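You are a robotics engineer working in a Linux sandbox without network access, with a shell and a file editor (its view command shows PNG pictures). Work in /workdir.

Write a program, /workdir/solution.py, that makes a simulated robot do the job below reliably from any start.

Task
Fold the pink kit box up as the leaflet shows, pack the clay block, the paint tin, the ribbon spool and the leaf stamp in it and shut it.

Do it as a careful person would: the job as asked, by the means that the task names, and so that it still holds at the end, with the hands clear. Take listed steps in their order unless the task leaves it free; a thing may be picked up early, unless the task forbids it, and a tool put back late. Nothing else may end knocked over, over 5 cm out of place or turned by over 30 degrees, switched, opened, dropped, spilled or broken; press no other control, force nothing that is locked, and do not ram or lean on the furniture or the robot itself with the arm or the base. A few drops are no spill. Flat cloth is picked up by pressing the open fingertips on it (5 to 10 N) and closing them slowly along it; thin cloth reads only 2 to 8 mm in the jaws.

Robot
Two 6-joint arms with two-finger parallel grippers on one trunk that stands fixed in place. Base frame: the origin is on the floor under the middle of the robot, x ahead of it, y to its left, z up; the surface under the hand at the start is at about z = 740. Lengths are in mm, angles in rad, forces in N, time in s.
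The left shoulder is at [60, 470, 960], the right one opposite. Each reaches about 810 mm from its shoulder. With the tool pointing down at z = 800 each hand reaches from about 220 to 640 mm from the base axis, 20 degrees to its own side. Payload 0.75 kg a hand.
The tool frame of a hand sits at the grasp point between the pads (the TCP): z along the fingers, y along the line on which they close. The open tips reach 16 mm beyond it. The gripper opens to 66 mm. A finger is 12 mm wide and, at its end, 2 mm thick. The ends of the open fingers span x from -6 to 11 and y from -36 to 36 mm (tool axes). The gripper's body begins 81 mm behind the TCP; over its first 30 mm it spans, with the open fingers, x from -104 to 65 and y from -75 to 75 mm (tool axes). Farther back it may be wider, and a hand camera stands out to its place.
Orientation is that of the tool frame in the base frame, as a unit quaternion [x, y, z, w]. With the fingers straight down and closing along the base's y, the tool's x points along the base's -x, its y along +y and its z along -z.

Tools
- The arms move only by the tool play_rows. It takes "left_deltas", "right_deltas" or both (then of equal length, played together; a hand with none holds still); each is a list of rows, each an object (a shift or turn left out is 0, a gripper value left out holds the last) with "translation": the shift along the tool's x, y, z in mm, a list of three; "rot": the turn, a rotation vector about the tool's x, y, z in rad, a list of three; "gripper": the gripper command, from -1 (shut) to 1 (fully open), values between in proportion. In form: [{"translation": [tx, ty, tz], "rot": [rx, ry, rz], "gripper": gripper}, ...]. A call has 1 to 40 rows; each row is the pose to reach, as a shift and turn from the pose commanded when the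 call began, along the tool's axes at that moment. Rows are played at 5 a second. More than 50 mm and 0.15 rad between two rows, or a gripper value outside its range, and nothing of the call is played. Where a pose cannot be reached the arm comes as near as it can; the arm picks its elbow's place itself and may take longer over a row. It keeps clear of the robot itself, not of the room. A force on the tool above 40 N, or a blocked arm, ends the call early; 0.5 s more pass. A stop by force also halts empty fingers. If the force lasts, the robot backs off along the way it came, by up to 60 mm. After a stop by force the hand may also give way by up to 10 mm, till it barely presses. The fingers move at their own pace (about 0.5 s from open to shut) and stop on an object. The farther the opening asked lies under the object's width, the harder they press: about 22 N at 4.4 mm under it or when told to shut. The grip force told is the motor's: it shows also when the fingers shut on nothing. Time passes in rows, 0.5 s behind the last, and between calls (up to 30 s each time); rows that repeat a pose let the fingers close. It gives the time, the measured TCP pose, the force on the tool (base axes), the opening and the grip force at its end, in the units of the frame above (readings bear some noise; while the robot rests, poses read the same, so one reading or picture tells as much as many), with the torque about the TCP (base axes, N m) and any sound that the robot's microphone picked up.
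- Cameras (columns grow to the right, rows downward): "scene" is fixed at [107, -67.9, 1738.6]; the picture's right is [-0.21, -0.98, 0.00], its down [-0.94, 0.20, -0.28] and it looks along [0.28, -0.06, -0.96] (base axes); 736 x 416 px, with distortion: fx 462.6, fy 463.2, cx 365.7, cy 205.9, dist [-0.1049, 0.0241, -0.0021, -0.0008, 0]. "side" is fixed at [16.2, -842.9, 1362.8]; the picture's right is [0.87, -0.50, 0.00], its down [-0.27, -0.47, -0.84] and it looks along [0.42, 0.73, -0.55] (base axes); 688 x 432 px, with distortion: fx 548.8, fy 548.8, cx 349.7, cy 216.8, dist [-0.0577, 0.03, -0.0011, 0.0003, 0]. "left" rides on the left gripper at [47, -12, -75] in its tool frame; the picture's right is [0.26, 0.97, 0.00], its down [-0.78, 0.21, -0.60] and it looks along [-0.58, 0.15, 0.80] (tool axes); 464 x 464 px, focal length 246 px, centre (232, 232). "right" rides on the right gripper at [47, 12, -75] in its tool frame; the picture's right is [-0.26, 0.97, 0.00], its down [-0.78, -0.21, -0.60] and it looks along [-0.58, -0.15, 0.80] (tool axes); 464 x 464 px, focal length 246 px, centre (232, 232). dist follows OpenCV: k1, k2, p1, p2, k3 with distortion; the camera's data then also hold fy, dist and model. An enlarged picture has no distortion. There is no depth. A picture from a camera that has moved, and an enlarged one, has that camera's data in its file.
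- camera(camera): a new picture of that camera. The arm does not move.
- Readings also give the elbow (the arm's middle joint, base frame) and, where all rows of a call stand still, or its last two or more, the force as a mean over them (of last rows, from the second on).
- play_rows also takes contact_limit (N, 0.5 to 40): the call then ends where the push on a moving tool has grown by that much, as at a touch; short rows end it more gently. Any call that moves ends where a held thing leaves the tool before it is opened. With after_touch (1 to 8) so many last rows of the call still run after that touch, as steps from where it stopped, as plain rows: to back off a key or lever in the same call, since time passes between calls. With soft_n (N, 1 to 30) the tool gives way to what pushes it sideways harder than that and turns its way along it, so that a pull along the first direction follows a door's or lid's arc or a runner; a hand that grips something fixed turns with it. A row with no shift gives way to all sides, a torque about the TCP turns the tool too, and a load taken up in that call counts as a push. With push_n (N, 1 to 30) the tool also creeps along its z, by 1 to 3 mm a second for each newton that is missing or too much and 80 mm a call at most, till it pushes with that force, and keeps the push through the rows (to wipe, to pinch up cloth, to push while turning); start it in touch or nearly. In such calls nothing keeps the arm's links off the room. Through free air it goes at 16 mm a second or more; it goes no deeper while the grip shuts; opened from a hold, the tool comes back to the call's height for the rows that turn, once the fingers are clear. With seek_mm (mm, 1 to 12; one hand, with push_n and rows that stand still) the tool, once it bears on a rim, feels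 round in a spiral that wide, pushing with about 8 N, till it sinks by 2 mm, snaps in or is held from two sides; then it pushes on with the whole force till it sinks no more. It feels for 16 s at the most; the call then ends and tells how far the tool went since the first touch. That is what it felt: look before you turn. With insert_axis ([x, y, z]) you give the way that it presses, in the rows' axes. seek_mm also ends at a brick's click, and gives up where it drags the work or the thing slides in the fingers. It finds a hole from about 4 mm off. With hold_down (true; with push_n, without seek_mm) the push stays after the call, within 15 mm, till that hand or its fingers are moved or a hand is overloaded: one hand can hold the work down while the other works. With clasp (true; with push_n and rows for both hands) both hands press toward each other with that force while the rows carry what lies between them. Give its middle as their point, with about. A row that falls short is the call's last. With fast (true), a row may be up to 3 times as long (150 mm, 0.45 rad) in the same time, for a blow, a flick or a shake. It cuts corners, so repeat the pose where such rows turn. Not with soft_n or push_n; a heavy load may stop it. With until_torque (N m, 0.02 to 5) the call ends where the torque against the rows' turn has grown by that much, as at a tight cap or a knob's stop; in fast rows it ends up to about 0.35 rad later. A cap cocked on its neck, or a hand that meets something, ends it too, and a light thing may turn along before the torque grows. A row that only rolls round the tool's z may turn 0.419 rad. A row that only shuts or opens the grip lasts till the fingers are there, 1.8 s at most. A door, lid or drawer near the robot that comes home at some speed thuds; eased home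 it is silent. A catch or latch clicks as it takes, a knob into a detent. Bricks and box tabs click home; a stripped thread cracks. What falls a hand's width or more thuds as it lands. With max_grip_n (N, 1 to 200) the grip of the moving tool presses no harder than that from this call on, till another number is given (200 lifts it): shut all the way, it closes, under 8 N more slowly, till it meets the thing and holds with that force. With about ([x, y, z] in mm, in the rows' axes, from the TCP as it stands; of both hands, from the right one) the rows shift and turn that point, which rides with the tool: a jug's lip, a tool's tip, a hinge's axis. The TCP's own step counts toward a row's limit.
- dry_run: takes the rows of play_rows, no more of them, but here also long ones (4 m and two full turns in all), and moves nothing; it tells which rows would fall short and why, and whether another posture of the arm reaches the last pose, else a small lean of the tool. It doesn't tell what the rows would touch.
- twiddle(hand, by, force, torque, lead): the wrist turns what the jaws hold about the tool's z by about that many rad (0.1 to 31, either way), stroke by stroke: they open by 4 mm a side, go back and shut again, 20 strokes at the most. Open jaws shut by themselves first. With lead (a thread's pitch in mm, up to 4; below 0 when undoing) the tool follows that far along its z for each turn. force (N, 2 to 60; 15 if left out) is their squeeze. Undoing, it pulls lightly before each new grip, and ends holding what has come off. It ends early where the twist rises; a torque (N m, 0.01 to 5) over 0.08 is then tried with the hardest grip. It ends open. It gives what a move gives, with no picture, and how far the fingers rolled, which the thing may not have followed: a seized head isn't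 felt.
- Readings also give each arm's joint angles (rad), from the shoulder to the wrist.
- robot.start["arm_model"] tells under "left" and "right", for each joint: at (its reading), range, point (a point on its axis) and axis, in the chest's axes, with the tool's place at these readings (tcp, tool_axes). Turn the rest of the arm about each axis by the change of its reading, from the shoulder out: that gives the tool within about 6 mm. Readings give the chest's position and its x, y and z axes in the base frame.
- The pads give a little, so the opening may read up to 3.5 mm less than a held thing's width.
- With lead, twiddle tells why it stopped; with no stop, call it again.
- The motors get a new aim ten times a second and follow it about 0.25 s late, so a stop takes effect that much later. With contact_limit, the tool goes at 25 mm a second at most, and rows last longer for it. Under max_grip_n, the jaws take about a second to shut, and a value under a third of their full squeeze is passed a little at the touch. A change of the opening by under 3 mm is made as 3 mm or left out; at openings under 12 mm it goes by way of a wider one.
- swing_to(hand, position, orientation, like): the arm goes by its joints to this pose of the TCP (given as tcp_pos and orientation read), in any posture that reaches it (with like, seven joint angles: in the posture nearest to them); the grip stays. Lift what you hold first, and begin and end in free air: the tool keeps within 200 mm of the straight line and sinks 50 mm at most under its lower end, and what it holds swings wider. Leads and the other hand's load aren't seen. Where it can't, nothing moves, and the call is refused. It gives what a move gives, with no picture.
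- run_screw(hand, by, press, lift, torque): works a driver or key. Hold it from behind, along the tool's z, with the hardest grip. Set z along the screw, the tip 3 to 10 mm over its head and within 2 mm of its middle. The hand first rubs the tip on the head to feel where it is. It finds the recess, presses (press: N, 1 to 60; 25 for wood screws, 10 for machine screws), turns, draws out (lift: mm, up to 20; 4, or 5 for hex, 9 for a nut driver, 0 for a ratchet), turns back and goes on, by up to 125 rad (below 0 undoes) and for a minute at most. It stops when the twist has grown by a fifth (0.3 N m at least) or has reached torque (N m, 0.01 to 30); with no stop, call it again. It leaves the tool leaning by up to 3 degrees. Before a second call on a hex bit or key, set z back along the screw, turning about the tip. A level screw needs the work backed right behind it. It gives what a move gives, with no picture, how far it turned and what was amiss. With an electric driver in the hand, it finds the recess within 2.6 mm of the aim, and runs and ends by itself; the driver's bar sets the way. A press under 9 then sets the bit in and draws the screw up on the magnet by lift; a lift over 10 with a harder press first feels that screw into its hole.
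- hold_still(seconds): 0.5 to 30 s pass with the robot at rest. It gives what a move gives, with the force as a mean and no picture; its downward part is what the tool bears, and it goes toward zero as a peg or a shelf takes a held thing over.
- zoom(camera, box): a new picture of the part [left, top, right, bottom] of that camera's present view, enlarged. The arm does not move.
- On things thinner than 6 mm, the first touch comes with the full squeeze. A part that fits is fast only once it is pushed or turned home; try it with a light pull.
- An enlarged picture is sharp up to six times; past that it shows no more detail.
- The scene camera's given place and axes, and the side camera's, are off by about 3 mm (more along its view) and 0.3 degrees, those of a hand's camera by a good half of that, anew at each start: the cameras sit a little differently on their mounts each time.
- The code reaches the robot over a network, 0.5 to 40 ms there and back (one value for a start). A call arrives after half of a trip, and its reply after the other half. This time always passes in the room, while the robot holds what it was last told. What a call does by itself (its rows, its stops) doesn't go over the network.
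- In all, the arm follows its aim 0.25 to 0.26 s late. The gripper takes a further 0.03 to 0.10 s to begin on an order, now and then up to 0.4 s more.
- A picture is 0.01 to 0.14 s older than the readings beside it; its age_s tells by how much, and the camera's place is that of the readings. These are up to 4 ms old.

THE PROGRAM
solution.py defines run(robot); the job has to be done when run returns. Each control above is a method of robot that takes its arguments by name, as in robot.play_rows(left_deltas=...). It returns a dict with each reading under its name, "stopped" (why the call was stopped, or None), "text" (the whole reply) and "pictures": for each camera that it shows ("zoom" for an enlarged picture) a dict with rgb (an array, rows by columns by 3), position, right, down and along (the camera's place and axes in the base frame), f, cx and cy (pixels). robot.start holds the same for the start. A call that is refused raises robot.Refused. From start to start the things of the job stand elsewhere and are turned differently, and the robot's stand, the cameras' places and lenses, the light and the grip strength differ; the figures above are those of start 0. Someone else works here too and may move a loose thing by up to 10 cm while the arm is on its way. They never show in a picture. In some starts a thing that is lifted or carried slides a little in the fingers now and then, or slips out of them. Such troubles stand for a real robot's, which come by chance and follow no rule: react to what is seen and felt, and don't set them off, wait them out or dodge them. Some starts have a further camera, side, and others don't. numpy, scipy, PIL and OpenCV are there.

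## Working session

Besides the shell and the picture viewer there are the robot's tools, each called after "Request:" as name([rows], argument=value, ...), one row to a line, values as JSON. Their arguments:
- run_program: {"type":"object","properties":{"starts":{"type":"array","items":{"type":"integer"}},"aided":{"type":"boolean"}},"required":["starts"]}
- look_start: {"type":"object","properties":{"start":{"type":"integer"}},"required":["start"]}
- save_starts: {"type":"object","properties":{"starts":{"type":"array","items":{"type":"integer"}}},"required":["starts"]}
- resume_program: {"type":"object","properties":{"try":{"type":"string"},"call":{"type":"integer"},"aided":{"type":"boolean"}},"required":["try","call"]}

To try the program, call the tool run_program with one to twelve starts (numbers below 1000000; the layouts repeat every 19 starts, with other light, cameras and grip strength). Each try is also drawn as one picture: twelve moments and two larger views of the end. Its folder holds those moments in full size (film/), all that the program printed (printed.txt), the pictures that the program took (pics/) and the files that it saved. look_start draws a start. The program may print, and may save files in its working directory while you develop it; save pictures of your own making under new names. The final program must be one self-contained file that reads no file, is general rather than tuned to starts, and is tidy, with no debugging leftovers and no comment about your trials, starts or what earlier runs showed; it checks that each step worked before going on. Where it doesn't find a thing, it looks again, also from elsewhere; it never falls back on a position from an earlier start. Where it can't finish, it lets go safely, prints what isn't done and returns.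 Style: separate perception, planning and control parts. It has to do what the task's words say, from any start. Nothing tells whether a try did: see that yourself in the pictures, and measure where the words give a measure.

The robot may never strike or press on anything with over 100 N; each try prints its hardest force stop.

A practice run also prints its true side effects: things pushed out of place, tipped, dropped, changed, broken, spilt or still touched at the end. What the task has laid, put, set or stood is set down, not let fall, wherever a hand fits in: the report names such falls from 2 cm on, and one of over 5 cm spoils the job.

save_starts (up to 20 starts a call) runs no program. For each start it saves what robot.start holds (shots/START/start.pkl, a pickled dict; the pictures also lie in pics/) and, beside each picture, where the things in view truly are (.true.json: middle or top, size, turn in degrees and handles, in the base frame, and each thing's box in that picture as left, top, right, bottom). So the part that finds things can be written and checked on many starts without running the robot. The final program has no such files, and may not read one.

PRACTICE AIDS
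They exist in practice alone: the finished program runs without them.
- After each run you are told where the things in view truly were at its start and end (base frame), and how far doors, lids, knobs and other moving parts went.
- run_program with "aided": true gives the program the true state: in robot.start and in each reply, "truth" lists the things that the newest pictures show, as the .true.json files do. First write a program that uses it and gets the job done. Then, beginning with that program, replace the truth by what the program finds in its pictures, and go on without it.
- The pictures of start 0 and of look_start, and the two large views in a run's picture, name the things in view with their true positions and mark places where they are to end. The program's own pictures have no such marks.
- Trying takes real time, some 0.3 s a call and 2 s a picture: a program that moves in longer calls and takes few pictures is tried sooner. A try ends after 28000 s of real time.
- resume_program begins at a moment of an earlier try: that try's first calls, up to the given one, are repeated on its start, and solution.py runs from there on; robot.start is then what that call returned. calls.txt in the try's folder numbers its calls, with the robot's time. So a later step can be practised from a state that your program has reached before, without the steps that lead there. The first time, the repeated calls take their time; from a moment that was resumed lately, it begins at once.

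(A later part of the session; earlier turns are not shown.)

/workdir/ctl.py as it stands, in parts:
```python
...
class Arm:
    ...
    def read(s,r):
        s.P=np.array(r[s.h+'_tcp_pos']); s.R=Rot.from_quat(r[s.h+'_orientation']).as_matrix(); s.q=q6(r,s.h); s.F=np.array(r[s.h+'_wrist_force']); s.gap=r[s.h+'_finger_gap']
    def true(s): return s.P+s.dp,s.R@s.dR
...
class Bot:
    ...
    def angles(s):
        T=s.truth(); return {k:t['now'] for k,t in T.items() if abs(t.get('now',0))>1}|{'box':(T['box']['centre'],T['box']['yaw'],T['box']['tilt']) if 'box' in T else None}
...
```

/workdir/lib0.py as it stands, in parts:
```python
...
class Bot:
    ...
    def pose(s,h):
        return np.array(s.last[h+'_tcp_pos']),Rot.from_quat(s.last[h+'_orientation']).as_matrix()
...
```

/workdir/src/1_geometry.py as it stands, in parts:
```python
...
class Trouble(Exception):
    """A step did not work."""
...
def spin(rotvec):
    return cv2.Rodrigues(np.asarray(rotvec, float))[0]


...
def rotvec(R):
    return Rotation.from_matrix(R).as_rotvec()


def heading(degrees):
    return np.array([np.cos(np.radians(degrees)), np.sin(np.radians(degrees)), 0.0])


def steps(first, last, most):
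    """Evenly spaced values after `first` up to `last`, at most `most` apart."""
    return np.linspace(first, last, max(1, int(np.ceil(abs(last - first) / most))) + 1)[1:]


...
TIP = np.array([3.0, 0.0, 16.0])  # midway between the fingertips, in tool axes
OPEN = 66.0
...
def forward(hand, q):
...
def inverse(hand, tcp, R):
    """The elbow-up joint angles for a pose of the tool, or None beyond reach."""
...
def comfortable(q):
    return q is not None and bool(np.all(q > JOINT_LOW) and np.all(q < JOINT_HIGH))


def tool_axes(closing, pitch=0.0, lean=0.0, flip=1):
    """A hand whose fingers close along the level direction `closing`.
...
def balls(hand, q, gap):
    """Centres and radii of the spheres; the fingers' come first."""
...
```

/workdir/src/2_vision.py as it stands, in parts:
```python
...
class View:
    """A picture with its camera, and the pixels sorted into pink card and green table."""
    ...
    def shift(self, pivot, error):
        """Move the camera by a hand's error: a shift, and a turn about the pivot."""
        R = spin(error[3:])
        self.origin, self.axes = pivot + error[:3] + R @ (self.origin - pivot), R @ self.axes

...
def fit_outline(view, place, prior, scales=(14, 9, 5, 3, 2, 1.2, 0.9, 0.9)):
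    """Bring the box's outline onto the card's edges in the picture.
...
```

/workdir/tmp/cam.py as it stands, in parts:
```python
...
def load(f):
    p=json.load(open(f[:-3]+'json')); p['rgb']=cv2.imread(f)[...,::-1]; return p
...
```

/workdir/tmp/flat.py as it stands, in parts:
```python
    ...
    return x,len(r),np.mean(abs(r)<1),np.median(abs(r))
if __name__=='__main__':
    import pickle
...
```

View /workdir/tmp/a.png

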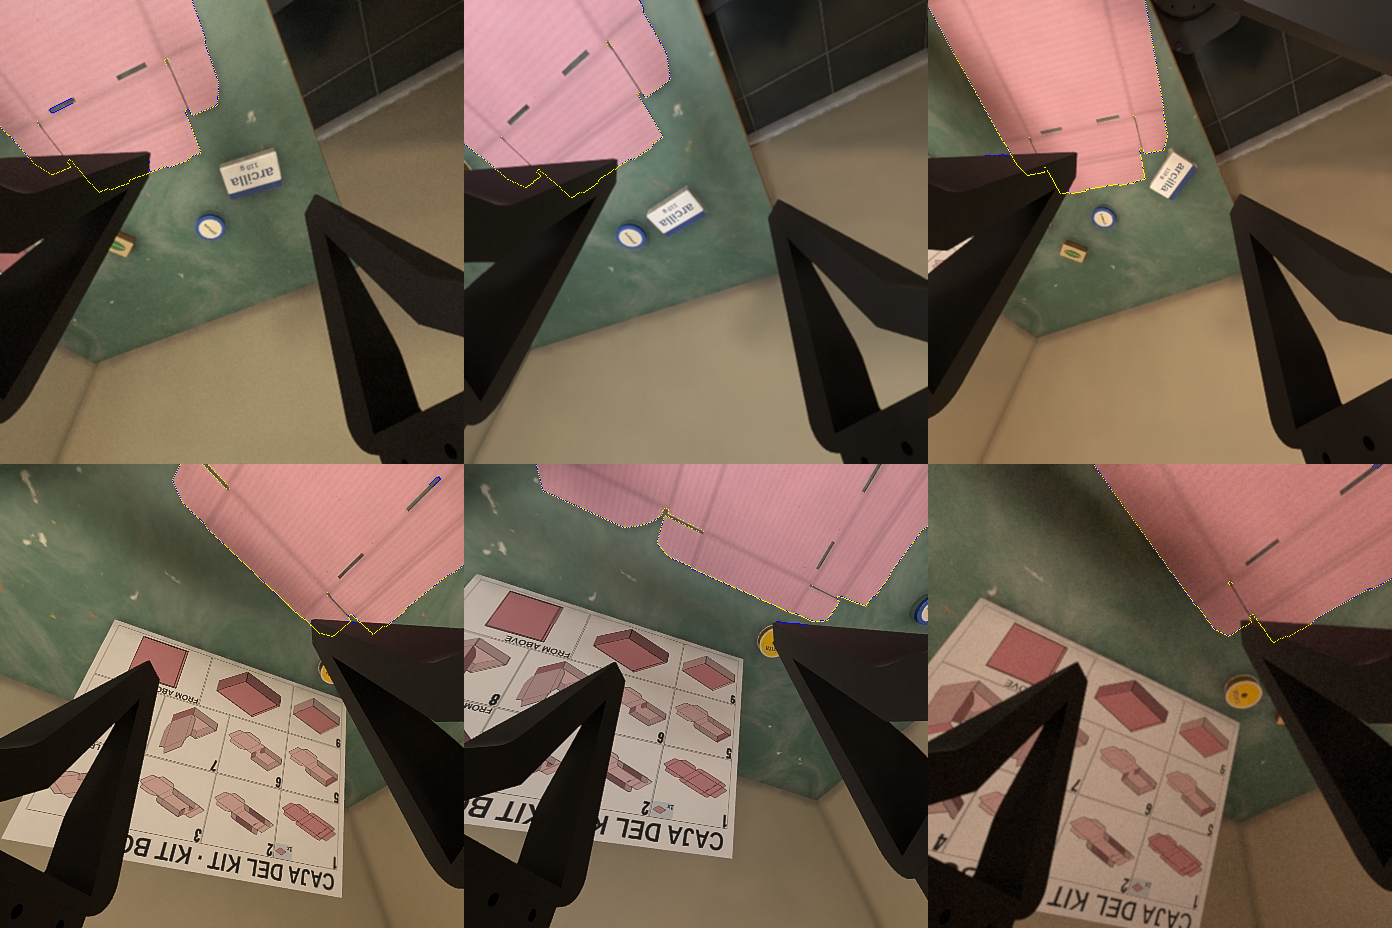

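```bash
cd /workdir; cat > src/4_control.py <<'E'

# ========================================================================= control

STIFFNESS = np.array([190, 350, 280, 65, 120, 50.0])  # of the joints, N m / rad
ROW_SHIFT, ROW_TURN = 36.0, 0.115                    # the most that one row moves

# A place for the fingertips, with the force that they are to exert there and the
# row length on the way to it; a Row is the same in joint angles.
Way = namedtuple("Way", "tip R gap push step", defaults=(NO_FORCE, ROW_SHIFT))
Row = namedtuple("Row", "q gap push")


def friction_band(q):
    """How far each joint's command must lead it, when moving back and when moving forth."""
    reach = UPPER_ARM[0] * np.cos(q[1]) + UPPER_ARM[2] * np.sin(q[1]) + FOREARM * np.sin(q[1] + q[2])
    return (np.array([-4, -9 - 0.077 * reach, -16, -5, -6.5, -6]) / 1000,
            np.array([3, -4, 3.5, 5, 6.5, 6]) / 1000)


class Arm:
    """One arm: its readings, their errors, and the commands that make up for soft joints."""

    def __init__(self, hand, reply):
        self.hand = hand
        self.errors = ReadingErrors(hand)
        self.read(reply)
        self.aim = Row(self.q, OPEN, NO_FORCE)
        self.lose_track()

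    def read(self, reply):
        self.q = np.delete(reply[self.hand + "_joint angles"], 2)
        self.tcp = np.array(reply[self.hand + "_tcp_pos"])
        self.R = Rotation.from_quat(reply[self.hand + "_orientation"]).as_matrix()
        self.gap = reply[self.hand + "_finger_gap"]

    def lose_track(self):
        """The command is no longer known; take it that the arm rests where it reads."""
        self.loaded, self.lead = self.q, sum(friction_band(self.q)) / 2
        self.aim = Row(self.q, self.aim.gap, NO_FORCE)
        self.command = forward(self.hand, self.q + self.lead)
        self.tracked = False

    def corrected(self, q, tcp, R):
        error = self.errors.at(q)
        R = spin(error[3:]) @ R
        return tcp + error[:3] + R @ TIP, R

    @property
    def tip(self):
        """Where the fingertips truly are."""
        return self.corrected(self.q, self.tcp, self.R)[0]

    @property
    def goal(self):
        """Where the fingertips were last sent."""
        return Way(*self.corrected(self.aim.q, *forward(self.hand, self.aim.q)[:2]), self.aim.gap, self.aim.push)

    def joints(self, tip, R):
        """The joint readings at which the hand truly has this pose."""
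        q = inverse(self.hand, tip - R @ TIP, R)
        for _ in range(2):
            if q is not None:
                error = self.errors.at(q)
                q = inverse(self.hand, tip - R @ TIP - error[:3], spin(-error[3:]) @ R)
        if q is None:
            raise Trouble(f"the {self.hand} hand cannot reach {np.round(tip)}")
        return q

    def line(self, ways, start=None):
        """Rows that lead the fingertips along straight lines through the ways."""
        rows, last = [], start or self.goal
        for way in ways:
            twist = rotvec(last.R.T @ way.R)
            count = int(max(1, np.ceil(np.linalg.norm(way.tip - last.tip) / way.step),
                            np.ceil(np.linalg.norm(twist) / ROW_TURN), np.ceil(abs(way.gap - last.gap) / 22),
                            np.ceil(np.linalg.norm(way.push - last.push) / 5)))
            for part in np.arange(1, count + 1) / count:
                q = self.joints(last.tip + part * (way.tip - last.tip), last.R @ spin(part * twist))
                rows.append(Row(q, last.gap + part * (way.gap - last.gap), last.push + part * (way.push - last.push)))
            last = way
        return rows

    def sweep(self, start, end, gap):
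        """Rows that turn all joints evenly from one posture to another."""
        poses = [forward(self.hand, q) for q in np.linspace(start, end, 9)]
        pace = max(max(np.linalg.norm(b.tcp - a.tcp) / ROW_SHIFT, np.linalg.norm(rotvec(a.R.T @ b.R)) / ROW_TURN)
                   for a, b in zip(poses, poses[1:]))
        return [Row(q, gap, NO_FORCE) for q in np.linspace(start, end, int(8 * pace) + 2)[1:]]

    def deltas(self, rows):
        """The rows as play_rows takes them, led by what friction and the push will cost."""
        origin, deltas = self.command, []
        for row in rows:
            posture = forward(self.hand, row.q)
            wrench = np.r_[row.push, np.cross(posture.R @ TIP, row.push)]
            loaded = row.q + posture.jacobian.T @ wrench / 1000 / STIFFNESS
            low, high = friction_band(row.q)
            moving = np.clip((loaded - self.loaded) / 0.002, -1, 1)
            self.lead = np.clip(self.lead + np.abs(moving) * (np.where(moving > 0, high, low) - self.lead), low, high)
            self.aim, self.loaded, self.command = row, loaded, forward(self.hand, loaded + self.lead)
            deltas.append({"translation": (origin.R.T @ (self.command.tcp - origin.tcp)).tolist(),
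                           "rot": rotvec(origin.R.T @ self.command.R).tolist(),
                           "gripper": float(np.clip(2 * row.gap / OPEN - 1, -1, 1))})
        return deltas


class Rig:
    """Both arms and the cameras."""

    def __init__(self, robot):
        self.robot = robot
        self.arms = {hand: Arm(hand, robot.start) for hand in HANDS}

    def take(self, reply):
        for arm in self.arms.values():
            arm.read(reply)
        return reply

    def play(self, paths, **options):
        """Play rows for one hand or both."""
        count = max(map(len, paths.values()))
        paths = {hand: rows + rows[-1:] * (count - len(rows)) for hand, rows in paths.items()}
        for first in range(0, count, 40):
            deltas = {hand + "_deltas": self.arms[hand].deltas(rows[first:first + 40]) for hand, rows in paths.items()}
            try:
                reply = self.take(self.robot.play_rows(**deltas, **options))
                fault = reply["stopped"] or ("out of reach" in reply["text"] and "a pose was out of reach")
            except self.robot.Refused as refusal:
                fault = str(refusal)
            if fault:
                for hand in paths:
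                    self.arms[hand].lose_track()
                raise Trouble(f"a move ended early: {fault}")

    def move(self, ways, **options):
        """Lead the fingertips of one hand or both along straight lines."""
        self.play({hand: self.arms[hand].line(path) for hand, path in ways.items()}, **options)

    def regain_track(self, hand):
        """Give the arm an absolute command, from which later rows can be reckoned. Needs free air."""
        arm = self.arms[hand]
        low, high = friction_band(arm.q)
        q = arm.q + (low + high) / 2
        arm.command = forward(hand, q)
        self.take(self.robot.swing_to(hand=hand, position=arm.command.tcp.tolist(),
                                      orientation=Rotation.from_matrix(arm.command.R).as_quat().tolist(),
                                      like=np.insert(q, 2, 0.0).tolist()))
        arm.lead = np.clip(q - arm.q, low, high)
        arm.loaded = q - arm.lead
        arm.aim, arm.tracked = Row(arm.loaded, arm.aim.gap, NO_FORCE), True

    def view(self, camera):
        return View(self.robot.camera(camera=camera)["pictures"][camera])

E
cat > src/3_errors.py <<'E'
class ReadingErrors:
    def __init__(s,h): pass
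    def at(s,q): return np.zeros(6)
E
cat > solution.py <<'E'
import glob,pickle,copy
exec(''.join(open(f).read() for f in sorted(glob.glob('/workdir/src/[1-4]*.py'))))
np.set_printoptions(precision=1,suppress=True,linewidth=200)
def run(robot):
    rig=Rig(robot); t=[t for t in robot.start['truth'] if t['name']=='pink kit box'][0]; box=Box(*t['centre'][:2],t['yaw']-90)
    for h in HANDS: rig.regain_track(h)
    rng=np.random.default_rng(1); data=[]
    park={'left':(np.array([330,230,920.]),tool_axes(np.array([0,1.,0]))),'right':(np.array([260,-400,1010.]),tool_axes(np.array([0,1.,0])))}
    print(park['left'][1])
    def goto(h,q): a=rig.arms[h]; rig.play({h:a.sweep(a.aim.q,q,OPEN)})
    for h in HANDS:
        o=OTHER[h]; goto(o,rig.arms[o].joints(park[o][0],park[o][1]@np.diag([1,1,1]) if park[o][1][0,0]<0 else park[o][1]@np.diag([-1,-1,1])))
        qs=[]
        while len(qs)<14:
            tip=np.array([rng.uniform(300,560),rng.uniform(-200,120),740+rng.uniform(60,110)])
            if tip[0]-tip[1]>640: continue
            R=tool_axes(heading(rng.uniform(0,360)),rng.uniform(-25,25),rng.uniform(-25,25))
            q=inverse(h,tip-R@TIP,R)
            if not comfortable(q) or q[4]<0.35: continue
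            c,r=balls(h,q,OPEN)
            if np.any((c[:,0]-r<200)&(c[:,2]-r<870)) or np.any((c[:,0]-c[:,1]+r*1.4>720+0.7*(c[:,2]-r-740))&(c[:,2]-r<1020)) or np.any(c[:,0]+c[:,1]+r*1.4>840): continue
            cam=tip+R@[44,0,-91]; look=R@[-0.58,0,0.8]; P=np.vstack([RIMS[n][0] for n in('front ear+','front ear-','inner','side+','side-')])@box.R.T+box.origin
            d=P-cam; 
            if np.mean(d@look/np.linalg.norm(d,axis=1)>0.75)<0.55: continue
            qs.append(q)
        qs.sort(key=lambda q:q[5])
        for q in qs:
            a=rig.arms[h]; p=forward(h,q); hi=inverse(h,p.tcp+UP*50,p.R)
            if hi is None: continue
            try:
                rig.play({h:a.sweep(a.aim.q,hi,OPEN)+a.sweep(hi,q,OPEN)})
            except Trouble as e: print(e); rig.regain_track(h); continue
            pic=robot.camera(camera=h)['pictures'][h]; data.append(dict(h=h,q=a.q,aim=q,tcp=a.tcp,R=a.R,pic=pic,lead=a.lead))
            v=View(pic)
            def place(x):
                w=copy.copy(v); w.shift(a.tcp,x); return box,w
            f=fit_outline(v,place,np.diag([6,6,6,.06,.06,.06])**2); print(h[0],q,f.values[:3],np.degrees(a.R.T@f.values[3:]),f.matched,round(f.share,2),a.tcp-p.tcp)
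            rig.play({h:a.sweep(q,hi,OPEN)})
    pickle.dump((data,t),open('data.pkl','wb'))
E
```

```text
(no output)
```

Request:
run_program(starts=[7,9], aided=true)

```text
start 7: the program crashed; ended at 13 s after 9 calls; force stops 0; side effects: none; picture: runs/019_start7/film.png
truly, at the start (base frame, mm): pink kit box middle [286.0, -116.0, 741.0], turned 118.0 degrees; clay block middle [396.0, 90.0, 749.0], turned -16.0 degrees; pink kit box inside top [285.0, -117.0, 743.0], turned 118.0 degrees; paint tin middle [514.0, -10.0, 749.0], turned -152.0 degrees; ribbon spool middle [568.0, -139.0, 749.0], turned -172.0 degrees; leaf stamp middle [624.0, -59.0, 749.0], turned -100.0 degrees; pink kit box left side middle [338.0, -214.0, 741.0], turned to 0.0 degrees (shut 90.0, open 0.0); pink kit box left front ear middle [442.0, -159.0, 741.0], turned to -0.0 degrees (shut 90.0, open 0.0); pink kit box left back ear middle [236.0, -268.0, 741.0], turned to 0.0 degrees (shut 90.0, open 0.0); pink kit box front wall middle [389.0, -62.0, 741.0], turned to -0.0 degrees (shut 90.0, open 0.0); pink kit box wall top middle [413.0, -49.0, 741.0], turned to -0.0 degrees (shut 90.0, open 0.0); leaflet middle [577.0, -365.0, 873.0], turned -131.0 degrees; pink kit box inner wall middle [437.0, -37.0, 741.0], turned to 0.0 degrees (shut 90.0, open 0.0); pink kit box back wall middle [184.0, -170.0, 741.0], turned to -0.0 degrees (shut 90.0, open 0.0); pink kit box right side middle [235.0, -18.0, 741.0], turned to 0.0 degrees (shut 90.0, open 0.0); pink kit box right front ear middle [339.0, 37.0, 741.0], turned to -0.0 degrees (shut 90.0, open 0.0)
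truly, at the end (base frame, mm): pink kit box middle [286.0, -116.0, 741.0], turned 118.0 degrees; clay block middle [396.0, 90.0, 749.0], turned -16.0 degrees; pink kit box inside top [285.0, -117.0, 743.0], turned 118.0 degrees; paint tin middle [514.0, -10.0, 749.0], turned -152.0 degrees; ribbon spool middle [568.0, -139.0, 749.0], turned -172.0 degrees; leaf stamp middle [624.0, -59.0, 749.0], turned -100.0 degrees; pink kit box right front ear middle [339.0, 37.0, 741.0], turned to -0.0 degrees (shut 90.0, open 0.0); pink kit box inner wall middle [437.0, -37.0, 741.0], turned to 0.0 degrees (shut 90.0, open 0.0); pink kit box wall top middle [413.0, -49.0, 741.0], turned to -0.0 degrees (shut 90.0, open 0.0); pink kit box front wall middle [389.0, -62.0, 741.0], turned to -0.0 degrees (shut 90.0, open 0.0); pink kit box right side middle [235.0, -18.0, 741.0], turned to 0.0 degrees (shut 90.0, open 0.0); pink kit box left front ear middle [442.0, -159.0, 741.0], turned to -0.0 degrees (shut 90.0, open 0.0); pink kit box left side middle [338.0, -214.0, 741.0], turned to 0.0 degrees (shut 90.0, open 0.0); pink kit box right back ear middle [133.0, -72.0, 741.0], turned to 0.0 degrees (shut 90.0, open 0.0); pink kit box back wall middle [184.0, -170.0, 741.0], turned to -0.0 degrees (shut 90.0, open 0.0); pink kit box left back ear middle [236.0, -268.0, 741.0], turned to 0.0 degrees (shut 90.0, open 0.0)
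truly, parts that move: pink kit box left side turns from 90 (shut) to 0 (open) degrees: 0 at the start, 0 to 0 on the way, 0 at the end; pink kit box left front ear turns from 90 (shut) to 0 (open) degrees: -0 at the start, -0 to -0 on the way, -0 at the end; pink kit box left back ear turns from 90 (shut) to 0 (open) degrees: 0 at the start, 0 to 0 on the way, 0 at the end; pink kit box front wall turns from 90 (shut) to 0 (open) degrees: -0 at the start, -0 to -0 on the way, -0 at the end; pink kit box wall top turns from 90 (shut) to 0 (open) degrees: -0 at the start, -0 to -0 on the way, -0 at the end; pink kit box inner wall turns from 90 (shut) to 0 (open) degrees: 0 at the start, 0 to 0 on the way, 0 at the end; pink kit box back wall turns from 90 (shut) to 0 (open) degrees: -0 at the start, -0 to -0 on the way, -0 at the end; pink kit box right side turns from 90 (shut) to 0 (open) degrees: 0 at the start, 0 to 0 on the way, 0 at the end
[[-1.  0.  0.]
 [ 0.  1.  0.]
 [ 0.  0. -1.]]
l [ 0.7  0.4  2.   0.8  0.5 -2.3] [ 2.1 -0.9  1.8] [-2.4  1.6 -3.1] 711 0.99 [2.9 0.9 1.7]
l [ 0.9  0.6  1.4 -0.1  0.9 -1.4] [-4.9 -8.8  1.8] [-2.3 -1.2 -2.8] 661 0.97 [-1.7  1.  -0.5]
Traceback (most recent call last):
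  File "solution.py", line 38, in run
    rig.play({h:a.sweep(q,hi,OPEN)})
    ~~~~~~~~^^^^^^^^^^^^^^^^^^^^^^^^
  File "<string>", line 526, in play
<run_path>.Trouble: a move ended early: row 1 steps farther than a row can; nothing moved

start 9: the program crashed; ended at 10 s after 6 calls; force stops 0; side effects: none; picture: runs/019_start9/film.png
truly, at the start (base frame, mm): pink kit box middle [322.0, -91.0, 741.0], turned 139.0 degrees; clay block middle [455.0, 97.0, 749.0], turned -38.0 degrees; pink kit box inside top [321.0, -92.0, 743.0], turned 139.0 degrees; paint tin middle [577.0, 16.0, 749.0], turned -161.0 degrees; ribbon spool middle [551.0, -223.0, 749.0], turned -117.0 degrees; leaf stamp middle [611.0, -95.0, 749.0], turned -103.0 degrees; leaflet middle [398.0, -483.0, 873.0], turned -144.0 degrees; pink kit box right front ear middle [316.0, 70.0, 741.0], turned to -0.0 degrees (shut 90.0, open 0.0); pink kit box inner wall middle [434.0, 37.0, 741.0], turned to 0.0 degrees (shut 90.0, open 0.0); pink kit box wall top middle [416.0, 17.0, 741.0], turned to -0.0 degrees (shut 90.0, open 0.0); pink kit box front wall middle [398.0, -4.0, 741.0], turned to -0.0 degrees (shut 90.0, open 0.0); pink kit box right side middle [239.0, -18.0, 741.0], turned to 0.0 degrees (shut 90.0, open 0.0); pink kit box left lid wing middle [246.0, -330.0, 741.0], turned to 0.0 degrees (shut 90.0, open 0.0); pink kit box left back ear middle [329.0, -250.0, 741.0], turned to 0.0 degrees (shut 90.0, open 0.0); pink kit box left front ear middle [482.0, -76.0, 741.0], turned to -0.0 degrees (shut 90.0, open 0.0); pink kit box left side middle [405.0, -164.0, 741.0], turned to 0.0 degrees (shut 90.0, open 0.0)
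truly, at the end (base frame, mm): pink kit box middle [322.0, -91.0, 741.0], turned 139.0 degrees; clay block middle [455.0, 97.0, 749.0], turned -38.0 degrees; pink kit box inside top [321.0, -92.0, 743.0], turned 139.0 degrees; paint tin middle [577.0, 16.0, 749.0], turned -161.0 degrees; ribbon spool middle [551.0, -223.0, 749.0], turned -117.0 degrees; leaf stamp middle [611.0, -95.0, 749.0], turned -103.0 degrees; pink kit box inner wall middle [434.0, 37.0, 741.0], turned to 0.0 degrees (shut 90.0, open 0.0); pink kit box wall top middle [416.0, 17.0, 741.0], turned to -0.0 degrees (shut 90.0, open 0.0); pink kit box front wall middle [398.0, -4.0, 741.0], turned to -0.0 degrees (shut 90.0, open 0.0); pink kit box right front ear middle [316.0, 70.0, 741.0], turned to -0.0 degrees (shut 90.0, open 0.0); pink kit box left front ear middle [482.0, -76.0, 741.0], turned to -0.0 degrees (shut 90.0, open 0.0); leaflet middle [398.0, -483.0, 873.0], turned -144.0 degrees; pink kit box left lid wing middle [246.0, -330.0, 741.0], turned to 0.0 degrees (shut 90.0, open 0.0); pink kit box right side middle [239.0, -18.0, 741.0], turned to 0.0 degrees (shut 90.0, open 0.0); pink kit box left side middle [405.0, -164.0, 741.0], turned to 0.0 degrees (shut 90.0, open 0.0); pink kit box lid middle [172.0, -261.0, 741.0], turned to 0.0 degrees (shut 90.0, open 0.0)
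truly, parts that move: pink kit box right front ear turns from 90 (shut) to 0 (open) degrees: -0 at the start, -0 to -0 on the way, -0 at the end; pink kit box inner wall turns from 90 (shut) to 0 (open) degrees: 0 at the start, 0 to 0 on the way, 0 at the end; pink kit box wall top turns from 90 (shut) to 0 (open) degrees: -0 at the start, -0 to -0 on the way, -0 at the end; pink kit box front wall turns from 90 (shut) to 0 (open) degrees: -0 at the start, -0 to -0 on the way, -0 at the end; pink kit box right side turns from 90 (shut) to 0 (open) degrees: 0 at the start, 0 to 0 on the way, 0 at the end; pink kit box left lid wing turns from 90 (shut) to 0 (open) degrees: 0 at the start, 0 to 0 on the way, 0 at the end; pink kit box left back ear turns from 90 (shut) to 0 (open) degrees: 0 at the start, 0 to 0 on the way, 0 at the end; pink kit box left front ear turns from 90 (shut) to 0 (open) degrees: -0 at the start, -0 to -0 on the way, -0 at the end
[[-1.  0.  0.]
 [ 0.  1.  0.]
 [ 0.  0. -1.]]
l [ 0.7  0.6  1.4  0.1  0.8 -2.7] [-3.4 -1.4  3. ] [1.6 0.6 7.8] 735 0.98 [-0.6  1.3  0.1]
Traceback (most recent call last):
  File "solution.py", line 38, in run
    rig.play({h:a.sweep(q,hi,OPEN)})
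    ~~~~~~~~^^^^^^^^^^^^^^^^^^^^^^^^
  File "<string>", line 526, in play
<run_path>.Trouble: a move ended early: row 1 steps farther than a row can; nothing moved
```

```bash
cd /workdir; ls -l --time-style=full-iso runs/019* runs/020* | grep -E "data|calls|film.png|solution"
```

```text
-rw-r--r-- 1 agent agent    141 1970-01-01 00:00:00.000000000 +0000 calls.txt
-rw-r--r-- 1 agent agent 831426 1970-01-01 00:00:00.000000000 +0000 film.png
-rw-r--r-- 1 agent agent   2474 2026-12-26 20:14:57.859646444 +0000 solution.py
-rw-r--r-- 1 agent agent     87 1970-01-01 00:00:00.000000000 +0000 calls.txt
-rw-r--r-- 1 agent agent 825150 1970-01-01 00:00:00.000000000 +0000 film.png
-rw-r--r-- 1 agent agent   2474 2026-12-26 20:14:57.211089787 +0000 solution.pyls: cannot access 'runs/020*': No such file or directory
```

```bash
cd /workdir; python3 - <<'E'
s=open('src/4_control.py').read()
a=s.index('    def deltas(self, rows):'); b=s.index('class Rig:')
s=s[:a]+'''    def commands(self, rows):
        """Joint commands, with the gap as a seventh value, led by what friction and the push will cost."""
        commands = [np.r_[self.loaded + self.lead, self.aim.gap]]
        for row in rows:
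            posture = forward(self.hand, row.q)
            wrench = np.r_[row.push, np.cross(posture.R @ TIP, row.push)]
            loaded = row.q + posture.jacobian.T @ wrench / 1000 / STIFFNESS
            low, high = friction_band(row.q)
            moving = np.clip((loaded - self.loaded) / 0.002, -1, 1)
            self.lead = np.clip(self.lead + np.abs(moving) * (np.where(moving > 0, high, low) - self.lead), low, high)
            self.aim, self.loaded = row, loaded
            commands.append(np.r_[loaded + self.lead, row.gap])
        return np.array(commands)

    def strides(self, commands):
        """The step between each two commands, as a share of the longest row allowed."""
        poses = [forward(self.hand, command) for command in commands]
        return [max(np.linalg.norm(b.tcp - a.tcp) / 48, np.linalg.norm(rotvec(a.R.T @ b.R)) / 0.144)
                for a, b in zip(poses, poses[1:])]

    def deltas(self, commands):
        """All commands after the first, as rows for play_rows."""
        origin, *poses = (forward(self.hand, command) for command in commands)
        return [{"translation": (origin.R.T @ (pose.tcp - origin.tcp)).tolist(),
                 "rot": rotvec(origin.R.T @ pose.R).tolist(),
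                 "gripper": float(np.clip(2 * command[6] / OPEN - 1, -1, 1))}
                for pose, command in zip(poses, commands[1:])]


'''+s[b:]
a=s.index("        paths = {hand: rows + rows[-1:]"); b=s.index("            try:\n                reply")
s=s[:a]+'''        commands = {hand: self.arms[hand].commands(rows + rows[-1:] * (count - len(rows)))
                    for hand, rows in paths.items()}
        splits = np.ceil(np.max([self.arms[hand].strides(commands[hand]) for hand in paths], 0) + 1e-6)
        moments = np.concatenate([[0]] + [steps(i, i + 1, 1 / split + 1e-9) for i, split in enumerate(splits)])
        for first in range(0, len(moments) - 1, 40):
            deltas = {hand + "_deltas": self.arms[hand].deltas(np.column_stack(
                [np.interp(moments[first:first + 41], range(count + 1), column) for column in commands[hand].T]))
                for hand in paths}
'''+s[b:]
s=s.replace("        self.command = forward(self.hand, self.q + self.lead)\n","")
s=s.replace("arm.command = forward(hand, q)","pose = forward(hand, q)").replace("arm.command.","pose.")
s=s.replace("ROW_SHIFT, ROW_TURN = 36.0, 0.115                    # the most that one row moves","ROW_SHIFT, ROW_TURN = 42.0, 0.13                     # the most that one row moves")
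open('src/4_control.py','w').write(s)
E
cat > tmp/fake.py <<'E'
"""kinematic stand-in for the robot: catches coding slips before a real try"""
import sys,pickle,json,glob,runpy,numpy as np
from scipy.spatial.transform import Rotation as Rot
G={}; exec(open('/workdir/src/1_geometry.py').read(),G)
class Fake:
    class Refused(Exception): pass
    def __init__(s,i):
        s.start=pickle.load(open(f'/workdir/shots/{i}/start.pkl','rb')); T={}
        for f in glob.glob(f'/workdir/shots/{i}/pics/*.true.json'):
            for t in json.load(open(f))['things']: T[t['name']]=t
        s.start['truth']=list(T.values()); s.t=0; s.calls=0
        s.cmd={h:(np.array(s.start[h+'_tcp_pos']),Rot.from_quat(s.start[h+'_orientation']).as_matrix()) for h in('left','right')}; s.gap={'left':66,'right':66}
    def reply(s):
        r=dict(stopped=None,text='',time=s.t,truth=s.start['truth']); s.calls+=1
        for h,(P,R) in s.cmd.items():
            q=G['inverse'](h,P,R); q=q-np.array([0,-.025,-.006,0,0,0]); p=G['forward'](h,q)
            r.update({h+'_tcp_pos':p.tcp,h+'_orientation':Rot.from_matrix(p.R).as_quat(),h+'_joint angles':np.insert(q,2,0),h+'_finger_gap':s.gap[h],h+'_wrist_force':[0,0,0]})
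        return r
    def play_rows(s,**k):
        for h in('left','right'):
            rows=k.get(h+'_deltas')
            if not rows: continue
            assert len(rows)<=40; P0,R0=prev=s.cmd[h]; n=len(rows)
            for r in rows:
                P=P0+R0@r['translation']; R=R0@Rot.from_rotvec(r['rot']).as_matrix()
                assert np.linalg.norm(P-prev[0])<50 and Rot.from_matrix(prev[1].T@R).magnitude()<.15,'step'
                prev=(P,R); s.gap[h]=(r['gripper']+1)*33
            s.cmd[h]=prev
        s.t+=n*.2+.5; return s.reply()
    def swing_to(s,hand,position,orientation,like): s.cmd[hand]=(np.array(position),Rot.from_quat(orientation).as_matrix()); s.t+=1; return s.reply()
    def hold_still(s,seconds): return s.reply()
    def camera(s,camera): return dict(pictures={camera:s.start['pictures'][camera]},truth=s.start['truth'])
    def zoom(s,camera,box): return dict(pictures={'zoom':s.start['pictures'][camera]},truth=s.start['truth'])
if __name__=='__main__':
    import os; os.chdir('/tmp'); f=Fake(int(sys.argv[1])); runpy.run_path('/workdir/solution.py')['run'](f); print('time',f.t,'calls',f.calls)
E
python3 tmp/fake.py 7 | tail -3
```

```text
r [ 1.1  1.   0.7 -0.1  1.7  1.3] [  0.5 -11.5  -1.9] [ 8.4  0.1 -2.6] 348 0.94 [ -3.9  -2.3 -14. ]
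r [1.  1.  0.8 0.2 1.6 2.8] [  0.9 -12.1  -1.7] [-0.5 -8.7 -0. ] 350 0.94 [  0.3  -4.9 -13.9]
time 104.39999999999999 calls 60
```

Request:
run_program(starts=[7,9], aided=true)

```text
start 7: the program ran to its end; ended at 112 s after 88 calls; force stops 0; side effects: none; picture: runs/020_start7/film.png
truly, at the start (base frame, mm): pink kit box middle [286.0, -116.0, 741.0], turned 118.0 degrees; clay block middle [396.0, 90.0, 749.0], turned -16.0 degrees; pink kit box inside top [285.0, -117.0, 743.0], turned 118.0 degrees; paint tin middle [514.0, -10.0, 749.0], turned -152.0 degrees; ribbon spool middle [568.0, -139.0, 749.0], turned -172.0 degrees; leaf stamp middle [624.0, -59.0, 749.0], turned -100.0 degrees; pink kit box left side middle [338.0, -214.0, 741.0], turned to 0.0 degrees (shut 90.0, open 0.0); pink kit box left front ear middle [442.0, -159.0, 741.0], turned to -0.0 degrees (shut 90.0, open 0.0); pink kit box left back ear middle [236.0, -268.0, 741.0], turned to 0.0 degrees (shut 90.0, open 0.0); pink kit box front wall middle [389.0, -62.0, 741.0], turned to -0.0 degrees (shut 90.0, open 0.0); pink kit box wall top middle [413.0, -49.0, 741.0], turned to -0.0 degrees (shut 90.0, open 0.0); leaflet middle [577.0, -365.0, 873.0], turned -131.0 degrees; pink kit box inner wall middle [437.0, -37.0, 741.0], turned to 0.0 degrees (shut 90.0, open 0.0); pink kit box back wall middle [184.0, -170.0, 741.0], turned to -0.0 degrees (shut 90.0, open 0.0); pink kit box right side middle [235.0, -18.0, 741.0], turned to 0.0 degrees (shut 90.0, open 0.0); pink kit box right front ear middle [339.0, 37.0, 741.0], turned to -0.0 degrees (shut 90.0, open 0.0)
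truly, at the end (base frame, mm): pink kit box middle [286.0, -116.0, 741.0], turned 118.0 degrees; clay block middle [396.0, 90.0, 749.0], turned -16.0 degrees; pink kit box inside top [285.0, -117.0, 743.0], turned 118.0 degrees; paint tin middle [514.0, -10.0, 749.0], turned -152.0 degrees; ribbon spool middle [568.0, -139.0, 749.0], turned -172.0 degrees; leaf stamp middle [624.0, -59.0, 749.0], turned -100.0 degrees; pink kit box right front ear middle [339.0, 37.0, 741.0], turned to -0.0 degrees (shut 90.0, open 0.0); pink kit box right side middle [235.0, -18.0, 741.0], turned to 0.0 degrees (shut 90.0, open 0.0); pink kit box front wall middle [389.0, -62.0, 741.0], turned to -0.0 degrees (shut 90.0, open 0.0); pink kit box wall top middle [413.0, -49.0, 741.0], turned to -0.0 degrees (shut 90.0, open 0.0); pink kit box inner wall middle [437.0, -37.0, 741.0], turned to 0.0 degrees (shut 90.0, open 0.0); pink kit box right back ear middle [133.0, -72.0, 741.0], turned to 0.0 degrees (shut 90.0, open 0.0); pink kit box left front ear middle [442.0, -159.0, 741.0], turned to -0.0 degrees (shut 90.0, open 0.0); pink kit box back wall middle [184.0, -170.0, 741.0], turned to -0.0 degrees (shut 90.0, open 0.0); pink kit box left side middle [338.0, -214.0, 741.0], turned to 0.0 degrees (shut 90.0, open 0.0); pink kit box left back ear middle [236.0, -268.0, 741.0], turned to 0.0 degrees (shut 90.0, open 0.0)
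truly, parts that move: pink kit box left side turns from 90 (shut) to 0 (open) degrees: 0 at the start, 0 to 0 on the way, 0 at the end; pink kit box left front ear turns from 90 (shut) to 0 (open) degrees: -0 at the start, -0 to -0 on the way, -0 at the end; pink kit box left back ear turns from 90 (shut) to 0 (open) degrees: 0 at the start, 0 to 0 on the way, 0 at the end; pink kit box front wall turns from 90 (shut) to 0 (open) degrees: -0 at the start, -0 to -0 on the way, -0 at the end; pink kit box wall top turns from 90 (shut) to 0 (open) degrees: -0 at the start, -0 to -0 on the way, -0 at the end; pink kit box inner wall turns from 90 (shut) to 0 (open) degrees: 0 at the start, 0 to 0 on the way, 0 at the end; pink kit box back wall turns from 90 (shut) to 0 (open) degrees: -0 at the start, -0 to -0 on the way, -0 at the end; pink kit box right side turns from 90 (shut) to 0 (open) degrees: 0 at the start, 0 to 0 on the way, 0 at the end
 [ 0.9  0.6  1.4 -0.1  0.9 -1.4] [-4.9 -8.8  1.9] [-2.3 -1.2 -2.8] 659 0.98 [-1.4  0.9 -0.3]
l [ 0.9  0.7  1.3  0.   0.9 -1.4] [-3.5 -8.2  2.4] [-2.3 -1.3 -2.9] 1067 0.97 [-2.3 -1.3  0.5]
l [ 0.9  0.7  1.4  0.2  1.  -1.3] [-2.4 -8.   1.8] [-2.4 -1.5 -2.8] 891 0.96 [-0.2 -0.2 -0.8]
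l [ 0.7  0.8  1.   0.1  1.4 -1.2] [-2.  -7.3 -1. ] [-2.1 -2.  -2.4] 583 0.97 [ 0.5  1.  -1.8]
l [ 0.9  0.7  1.4  0.   0.8 -1.2] [-2.4 -6.9  3.8] [-2.2 -1.5 -2.9] 984 0.97 [-1.8  0.8 -1.3]
l [ 1.2  0.7  1.2 -0.5  1.1 -0.8] [-8.1 -9.7 -1.3] [-0.8 -2.4 -2.7] 1103 0.97 [-0.2 -0.7 -1.8]
l [ 0.6  1.   0.7  0.3  1.5 -0.8] [-0.  -4.8 -0.5] [-1.  -2.7 -2.1] 479 0.97 [ 1.2  2.  -2.3]
l [ 0.9  1.1  0.6  0.3  1.4 -0.7] [-2.4 -7.5  0. ] [-1.1 -2.8 -2.4] 504 0.76 [-1.3 -0.3 -0.1]
l [ 0.9  1.1  0.6  0.2  1.8 -0.4] [-4.5 -8.1 -2.9] [ 0.  -2.9 -2.3] 795 0.94 [-0.2  0.8 -0.9]
l [ 1.1  0.8  1.2 -0.4  1.2  0.2] [-6.5 -8.  -1.1] [ 1.8 -2.  -2.6] 794 0.92 [-2.6 -0.1 -0.6]
l [0.8 0.7 1.2 0.4 1.4 0.6] [-0.6 -5.  -0.7] [ 3.  -1.  -2.6] 556 0.87 [ 1.9 -0.4 -0.1]
l [0.9 0.9 0.8 0.3 1.4 0.9] [-2.9 -5.9 -0.7] [ 2.9 -1.2 -2.6] 684 0.82 [-2.8  1.  -2. ]
l [1.  1.  0.7 0.4 1.2 1.8] [-4.3 -4.8  1.5] [ 3.   1.2 -2.5] 765 0.8 [-2.5  0.3 -3.3]
r [ 1.2  1.1  0.5 -0.4  1.3 -2.9] [3.1 6.2 9.7] [-4.1  1.8 -2.8] 562 1.0 [-0.4  1.6 -0.9]
r [ 1.   0.7  1.3 -0.6  0.8 -2.6] [ 4.8 11.2  6.8] [-3.1  2.  -5. ] 667 0.98 [1.8 0.9 2.1]
r [ 0.9  1.   0.8 -0.2  1.1 -2.5] [ 1.8  1.8 -1.5] [-2.9  2.4 -4. ] 492 0.96 [ 1.4 -1.3 -5. ]
r [ 0.7  0.5  1.6 -0.1  0.8 -2.3] [ 1.9  3.9 -2.3] [-3.   1.8 -5.8] 688 0.91 [ 0.1 -2.9  1.8]
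r [ 0.7  0.5  1.7  0.2  0.7 -2.3] [-0.5  3.4 -4.2] [-3.2  1.9 -5.9] 759 0.92 [ 0.4 -0.6 -1.1]
r [ 0.8  0.7  1.3 -0.1  1.6 -1.6] [ 5.7 -1.   1.1] [-1.   5.9 -1.6] 607 0.99 [ 0.8 -0.3 -1. ]
r [ 0.6  0.7  1.2  0.1  1.3 -1.5] [ 2.2  0.3 -3.2] [-0.7  5.3 -3.5] 733 0.97 [-0.2  0.6 -1.5]
r [ 0.7  0.8  1.1  0.1  1.4 -1.4] [ 2.3 -0.4 -3.2] [-0.4  5.6 -2.9] 796 0.98 [-1.1  0.9 -3. ]
r [ 0.7  0.5  1.6  0.2  1.2 -0.1] [ 1.4 -1.9 -3.7] [ 5.1  2.1 -3.4] 425 0.99 [-0.8  1.3  0.3]
r [0.7 0.5 1.6 0.1 1.3 0.2] [ 3.7 -1.8 -0.4] [ 5.5  0.6 -3.1] 370 0.99 [-1.2  0.1  0.1]
r [ 1.1  0.3  1.9 -0.4  0.7  0.2] [ 4.2  5.2 -0.8] [ 3.5  0.1 -5.7] 555 0.99 [-0.5  2.2  1.4]
r [ 1.   0.3  2.  -0.2  0.7  0.5] [ 3.1  3.1 -0.9] [ 3.1 -0.6 -5.8] 547 0.99 [ 0.3 -1.7  1.1]
r [ 1.1  1.   0.7 -0.1  1.7  1.3] [ 3.6 -1.3  0.5] [ 2.1 -4.6 -1.9] 659 0.9 [-1.9 -0.4 -3.1]
r [1.  1.  0.8 0.2 1.6 2.8] [ 3.6 -4.8 -0.6] [-3.7 -1.9 -2.4] 398 0.84 [-0.6 -0.8  0.1]

start 9: the program ran to its end; ended at 118 s after 88 calls; force stops 0; side effects: none; picture: runs/020_start9/film.png
truly, at the start (base frame, mm): pink kit box middle [322.0, -91.0, 741.0], turned 139.0 degrees; clay block middle [455.0, 97.0, 749.0], turned -38.0 degrees; pink kit box inside top [321.0, -92.0, 743.0], turned 139.0 degrees; paint tin middle [577.0, 16.0, 749.0], turned -161.0 degrees; ribbon spool middle [551.0, -223.0, 749.0], turned -117.0 degrees; leaf stamp middle [611.0, -95.0, 749.0], turned -103.0 degrees; leaflet middle [398.0, -483.0, 873.0], turned -144.0 degrees; pink kit box right front ear middle [316.0, 70.0, 741.0], turned to -0.0 degrees (shut 90.0, open 0.0); pink kit box inner wall middle [434.0, 37.0, 741.0], turned to 0.0 degrees (shut 90.0, open 0.0); pink kit box wall top middle [416.0, 17.0, 741.0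], turned to -0.0 degrees (shut 90.0, open 0.0); pink kit box front wall middle [398.0, -4.0, 741.0], turned to -0.0 degrees (shut 90.0, open 0.0); pink kit box right side middle [239.0, -18.0, 741.0], turned to 0.0 degrees (shut 90.0, open 0.0); pink kit box left lid wing middle [246.0, -330.0, 741.0], turned to 0.0 degrees (shut 90.0, open 0.0); pink kit box left back ear middle [329.0, -250.0, 741.0], turned to 0.0 degrees (shut 90.0, open 0.0); pink kit box left front ear middle [482.0, -76.0, 741.0], turned to -0.0 degrees (shut 90.0, open 0.0); pink kit box left side middle [405.0, -164.0, 741.0], turned to 0.0 degrees (shut 90.0, open 0.0)
truly, at the end (base frame, mm): pink kit box middle [322.0, -91.0, 741.0], turned 139.0 degrees; clay block middle [455.0, 97.0, 749.0], turned -38.0 degrees; pink kit box inside top [321.0, -92.0, 743.0], turned 139.0 degrees; paint tin middle [577.0, 16.0, 749.0], turned -161.0 degrees; ribbon spool middle [551.0, -223.0, 749.0], turned -117.0 degrees; leaf stamp middle [611.0, -95.0, 749.0], turned -103.0 degrees; pink kit box right front ear middle [316.0, 70.0, 741.0], turned to -0.0 degrees (shut 90.0, open 0.0); pink kit box right side middle [239.0, -18.0, 741.0], turned to 0.0 degrees (shut 90.0, open 0.0); pink kit box front wall middle [398.0, -4.0, 741.0], turned to -0.0 degrees (shut 90.0, open 0.0); pink kit box wall top middle [416.0, 17.0, 741.0], turned to -0.0 degrees (shut 90.0, open 0.0); pink kit box inner wall middle [434.0, 37.0, 741.0], turned to 0.0 degrees (shut 90.0, open 0.0); pink kit box right back ear middle [163.0, -104.0, 741.0], turned to 0.0 degrees (shut 90.0, open 0.0); pink kit box back wall middle [245.0, -178.0, 741.0], turned to -0.0 degrees (shut 90.0, open 0.0); pink kit box left front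 ear middle [482.0, -76.0, 741.0], turned to -0.0 degrees (shut 90.0, open 0.0); pink kit box left side middle [405.0, -164.0, 741.0], turned to 0.0 degrees (shut 90.0, open 0.0); pink kit box left back ear middle [329.0, -250.0, 741.0], turned to 0.0 degrees (shut 90.0, open 0.0)
truly, parts that move: pink kit box right front ear turns from 90 (shut) to 0 (open) degrees: -0 at the start, -0 to -0 on the way, -0 at the end; pink kit box inner wall turns from 90 (shut) to 0 (open) degrees: 0 at the start, 0 to 0 on the way, 0 at the end; pink kit box wall top turns from 90 (shut) to 0 (open) degrees: -0 at the start, -0 to -0 on the way, -0 at the end; pink kit box front wall turns from 90 (shut) to 0 (open) degrees: -0 at the start, -0 to -0 on the way, -0 at the end; pink kit box right side turns from 90 (shut) to 0 (open) degrees: 0 at the start, 0 to 0 on the way, 0 at the end; pink kit box left lid wing turns from 90 (shut) to 0 (open) degrees: 0 at the start, 0 to 0 on the way, 0 at the end; pink kit box left back ear turns from 90 (shut) to 0 (open) degrees: 0 at the start, 0 to 0 on the way, 0 at the end; pink kit box left front ear turns from 90 (shut) to 0 (open) degrees: -0 at the start, -0 to -0 on the way, -0 at the end
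-0.6 -0.6]
l [ 0.7  0.4  2.   0.8  0.5 -2.3] [-4.1 -0.9  0.7] [1.2 0.9 8.1] 844 0.99 [-0.9 -1.3  0.6]
l [ 0.9  0.6  1.4 -0.1  0.9 -1.4] [-0.5 -2.3  3.9] [-0.   1.8  7.5] 793 0.97 [-0.8  0.8 -1.2]
l [ 0.9  0.7  1.3  0.   0.9 -1.4] [-0.1 -1.9  3.6] [-0.   1.9  7.4] 869 0.86 [-1.7 -1.6 -1.1]
l [ 0.9  0.7  1.4  0.2  1.  -1.3] [ 0.7 -1.3  3.5] [-0.1  2.1  7.2] 900 0.92 [ 0.1  1.3 -0.9]
l [ 0.7  0.8  1.   0.1  1.4 -1.2] [ 0.4 -0.8  2.1] [-0.6  2.2  6.5] 509 0.96 [ 1.8  2.1 -1.1]
l [ 1.2  0.7  1.2 -0.5  1.1 -0.8] [ 0.9 -5.3  7. ] [-0.8  1.5  7.2] 906 0.88 [-2.  -1.1 -0.4]
l [ 0.9  1.1  0.6  0.2  1.8 -0.4] [ 2.7 -1.4  1.8] [-1.6  1.5  5.6] 1225 0.81 [ 1.9  1.6 -2.6]
l [ 1.1  0.8  1.2 -0.4  1.2  0.2] [ 2.2 -3.8  5.8] [-1.9 -0.1  7.1] 915 0.87 [-1.4  0.7 -2.6]
l [0.8 0.7 1.2 0.4 1.4 0.6] [0.7 1.7 0.8] [-2.2 -1.   6.4] 849 0.86 [ 1.3 -0.  -1.9]
l [0.9 0.9 0.8 0.3 1.4 0.9] [1.5 0.3 0.6] [-2.  -1.4  6.2] 800 0.75 [ 0.8  0.8 -0.8]
l [1.  1.  0.7 0.4 1.2 1.8] [-0.1  0.6  1. ] [ 0.1 -2.1  7. ] 677 0.81 [-1.5 -0.3 -3.2]
l [ 1.3  0.8  1.1 -0.5  1.2  2.6] [-0.8 -2.6  6.5] [ 1.8 -1.   7.1] 603 0.72 [-1.6  0.9 -2.3]
l [0.7 0.9 1.  0.4 0.9 2.9] [-3.7 -0.7  0.8] [ 1.8 -0.6  7.7] 721 0.95 [ 0.3  2.6 -0.2]
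r [ 1.2  1.1  0.5 -0.4  1.3 -2.9] [-0.2 -9.7 -3.2] [ 4.  -1.7 -2. ] 642 0.98 [ 0.5  3.1 18.5]
r [ 0.9  1.   0.8 -0.2  1.1 -2.5] [ 0.3 -5.4  6. ] [ 3.  -1.7 -0.8] 556 1.0 [ 2.  -2.5 -2.8]
r [ 0.7  0.5  1.6 -0.1  0.8 -2.3] [-0.2 -5.9  5.7] [ 2.4 -1.7  0.5] 781 0.87 [-1.1 -0.9  1.8]
r [ 0.7  0.5  1.7  0.2  0.7 -2.3] [ 2.  -5.   7.5] [ 2.5 -1.6  0.7] 805 0.96 [ 0.5 -0.7 -1.2]
r [ 1.   1.1  0.6 -0.1  1.4 -1.9] [-2.5 -3.5  5.7] [ 1.8 -3.3 -2.1] 607 0.78 [ 2.4  4.5 28.1]
r [ 0.6  0.7  1.2  0.1  1.3 -1.5] [-0.6  0.4  6.6] [ 0.4 -4.7 -1.5] 849 1.0 [ 0.1 -0.3  0.8]
r [ 0.7  0.8  1.1  0.1  1.4 -1.4] [-0.3  1.   7.7] [ 0.  -4.8 -2. ] 717 0.93 [-0.2  1.  -1.4]
r [ 1.   0.5  1.7 -0.5  0.6 -1.4] [ -0.  -10.2   2.7] [-0.1 -2.   0.9] 674 0.88 [-2.1  0.3  0. ]
r [ 0.7  0.5  1.6  0.2  1.2 -0.1] [1.4 1.9 9.3] [-4.3 -1.3 -1.3] 1006 0.99 [ 0.7 -0.4 -0.2]
r [0.7 0.5 1.6 0.1 1.3 0.2] [-2.4 -1.1  5. ] [-4.7 -0.8 -2.2] 829 0.96 [-2.2  1.3  2.3]
r [ 1.1  0.3  1.9 -0.4  0.7  0.2] [-0.9 -5.6  2.9] [-2.6  0.4  0.4] 536 0.99 [0.  0.4 2.2]
r [0.7 0.9 1.  0.5 1.4 0.4] [ 4.6  0.6 12.8] [-4.5  0.7 -2. ] 700 0.7 [ 1.7 -0.9 -0.9]
r [ 1.   0.3  2.  -0.2  0.7  0.5] [ 0.1 -5.6  5.2] [-2.7  1.1  0.5] 714 0.92 [-1.3  1.3  0.7]
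r [ 1.1  1.   0.7 -0.1  1.7  1.3] [-0.9 -2.6  2.8] [-1.9  4.2 -3.4] 860 0.87 [-0.5  1.2 -2.8]
```

```bash
cd /workdir; head -16 runs/020_start7/printed.txt
```

```text
[[-1.  0.  0.]
 [ 0.  1.  0.]
 [ 0.  0. -1.]]
l [ 0.7  0.4  2.   0.8  0.5 -2.3] [ 2.  -0.9  2. ] [-2.4  1.6 -3.1] 707 0.99 [1.9 1.3 1.1]
l [ 0.9  0.6  1.4 -0.1  0.9 -1.4] [-4.9 -8.8  1.9] [-2.3 -1.2 -2.8] 659 0.98 [-1.4  0.9 -0.3]
l [ 0.9  0.7  1.3  0.   0.9 -1.4] [-3.5 -8.2  2.4] [-2.3 -1.3 -2.9] 1067 0.97 [-2.3 -1.3  0.5]
l [ 0.9  0.7  1.4  0.2  1.  -1.3] [-2.4 -8.   1.8] [-2.4 -1.5 -2.8] 891 0.96 [-0.2 -0.2 -0.8]
l [ 0.7  0.8  1.   0.1  1.4 -1.2] [-2.  -7.3 -1. ] [-2.1 -2.  -2.4] 583 0.97 [ 0.5  1.  -1.8]
l [ 0.9  0.7  1.4  0.   0.8 -1.2] [-2.4 -6.9  3.8] [-2.2 -1.5 -2.9] 984 0.97 [-1.8  0.8 -1.3]
l [ 1.2  0.7  1.2 -0.5  1.1 -0.8] [-8.1 -9.7 -1.3] [-0.8 -2.4 -2.7] 1103 0.97 [-0.2 -0.7 -1.8]
l [ 0.6  1.   0.7  0.3  1.5 -0.8] [-0.  -4.8 -0.5] [-1.  -2.7 -2.1] 479 0.97 [ 1.2  2.  -2.3]
l [ 0.9  1.1  0.6  0.3  1.4 -0.7] [-2.4 -7.5  0. ] [-1.1 -2.8 -2.4] 504 0.76 [-1.3 -0.3 -0.1]
l [ 0.9  1.1  0.6  0.2  1.8 -0.4] [-4.5 -8.1 -2.9] [ 0.  -2.9 -2.3] 795 0.94 [-0.2  0.8 -0.9]
l [ 1.1  0.8  1.2 -0.4  1.2  0.2] [-6.5 -8.  -1.1] [ 1.8 -2.  -2.6] 794 0.92 [-2.6 -0.1 -0.6]
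l [0.8 0.7 1.2 0.4 1.4 0.6] [-0.6 -5.  -0.7] [ 3.  -1.  -2.6] 556 0.87 [ 1.9 -0.4 -0.1]
l [0.9 0.9 0.8 0.3 1.4 0.9] [-2.9 -5.9 -0.7] [ 2.9 -1.2 -2.6] 684 0.82 [-2.8  1.  -2. ]
```

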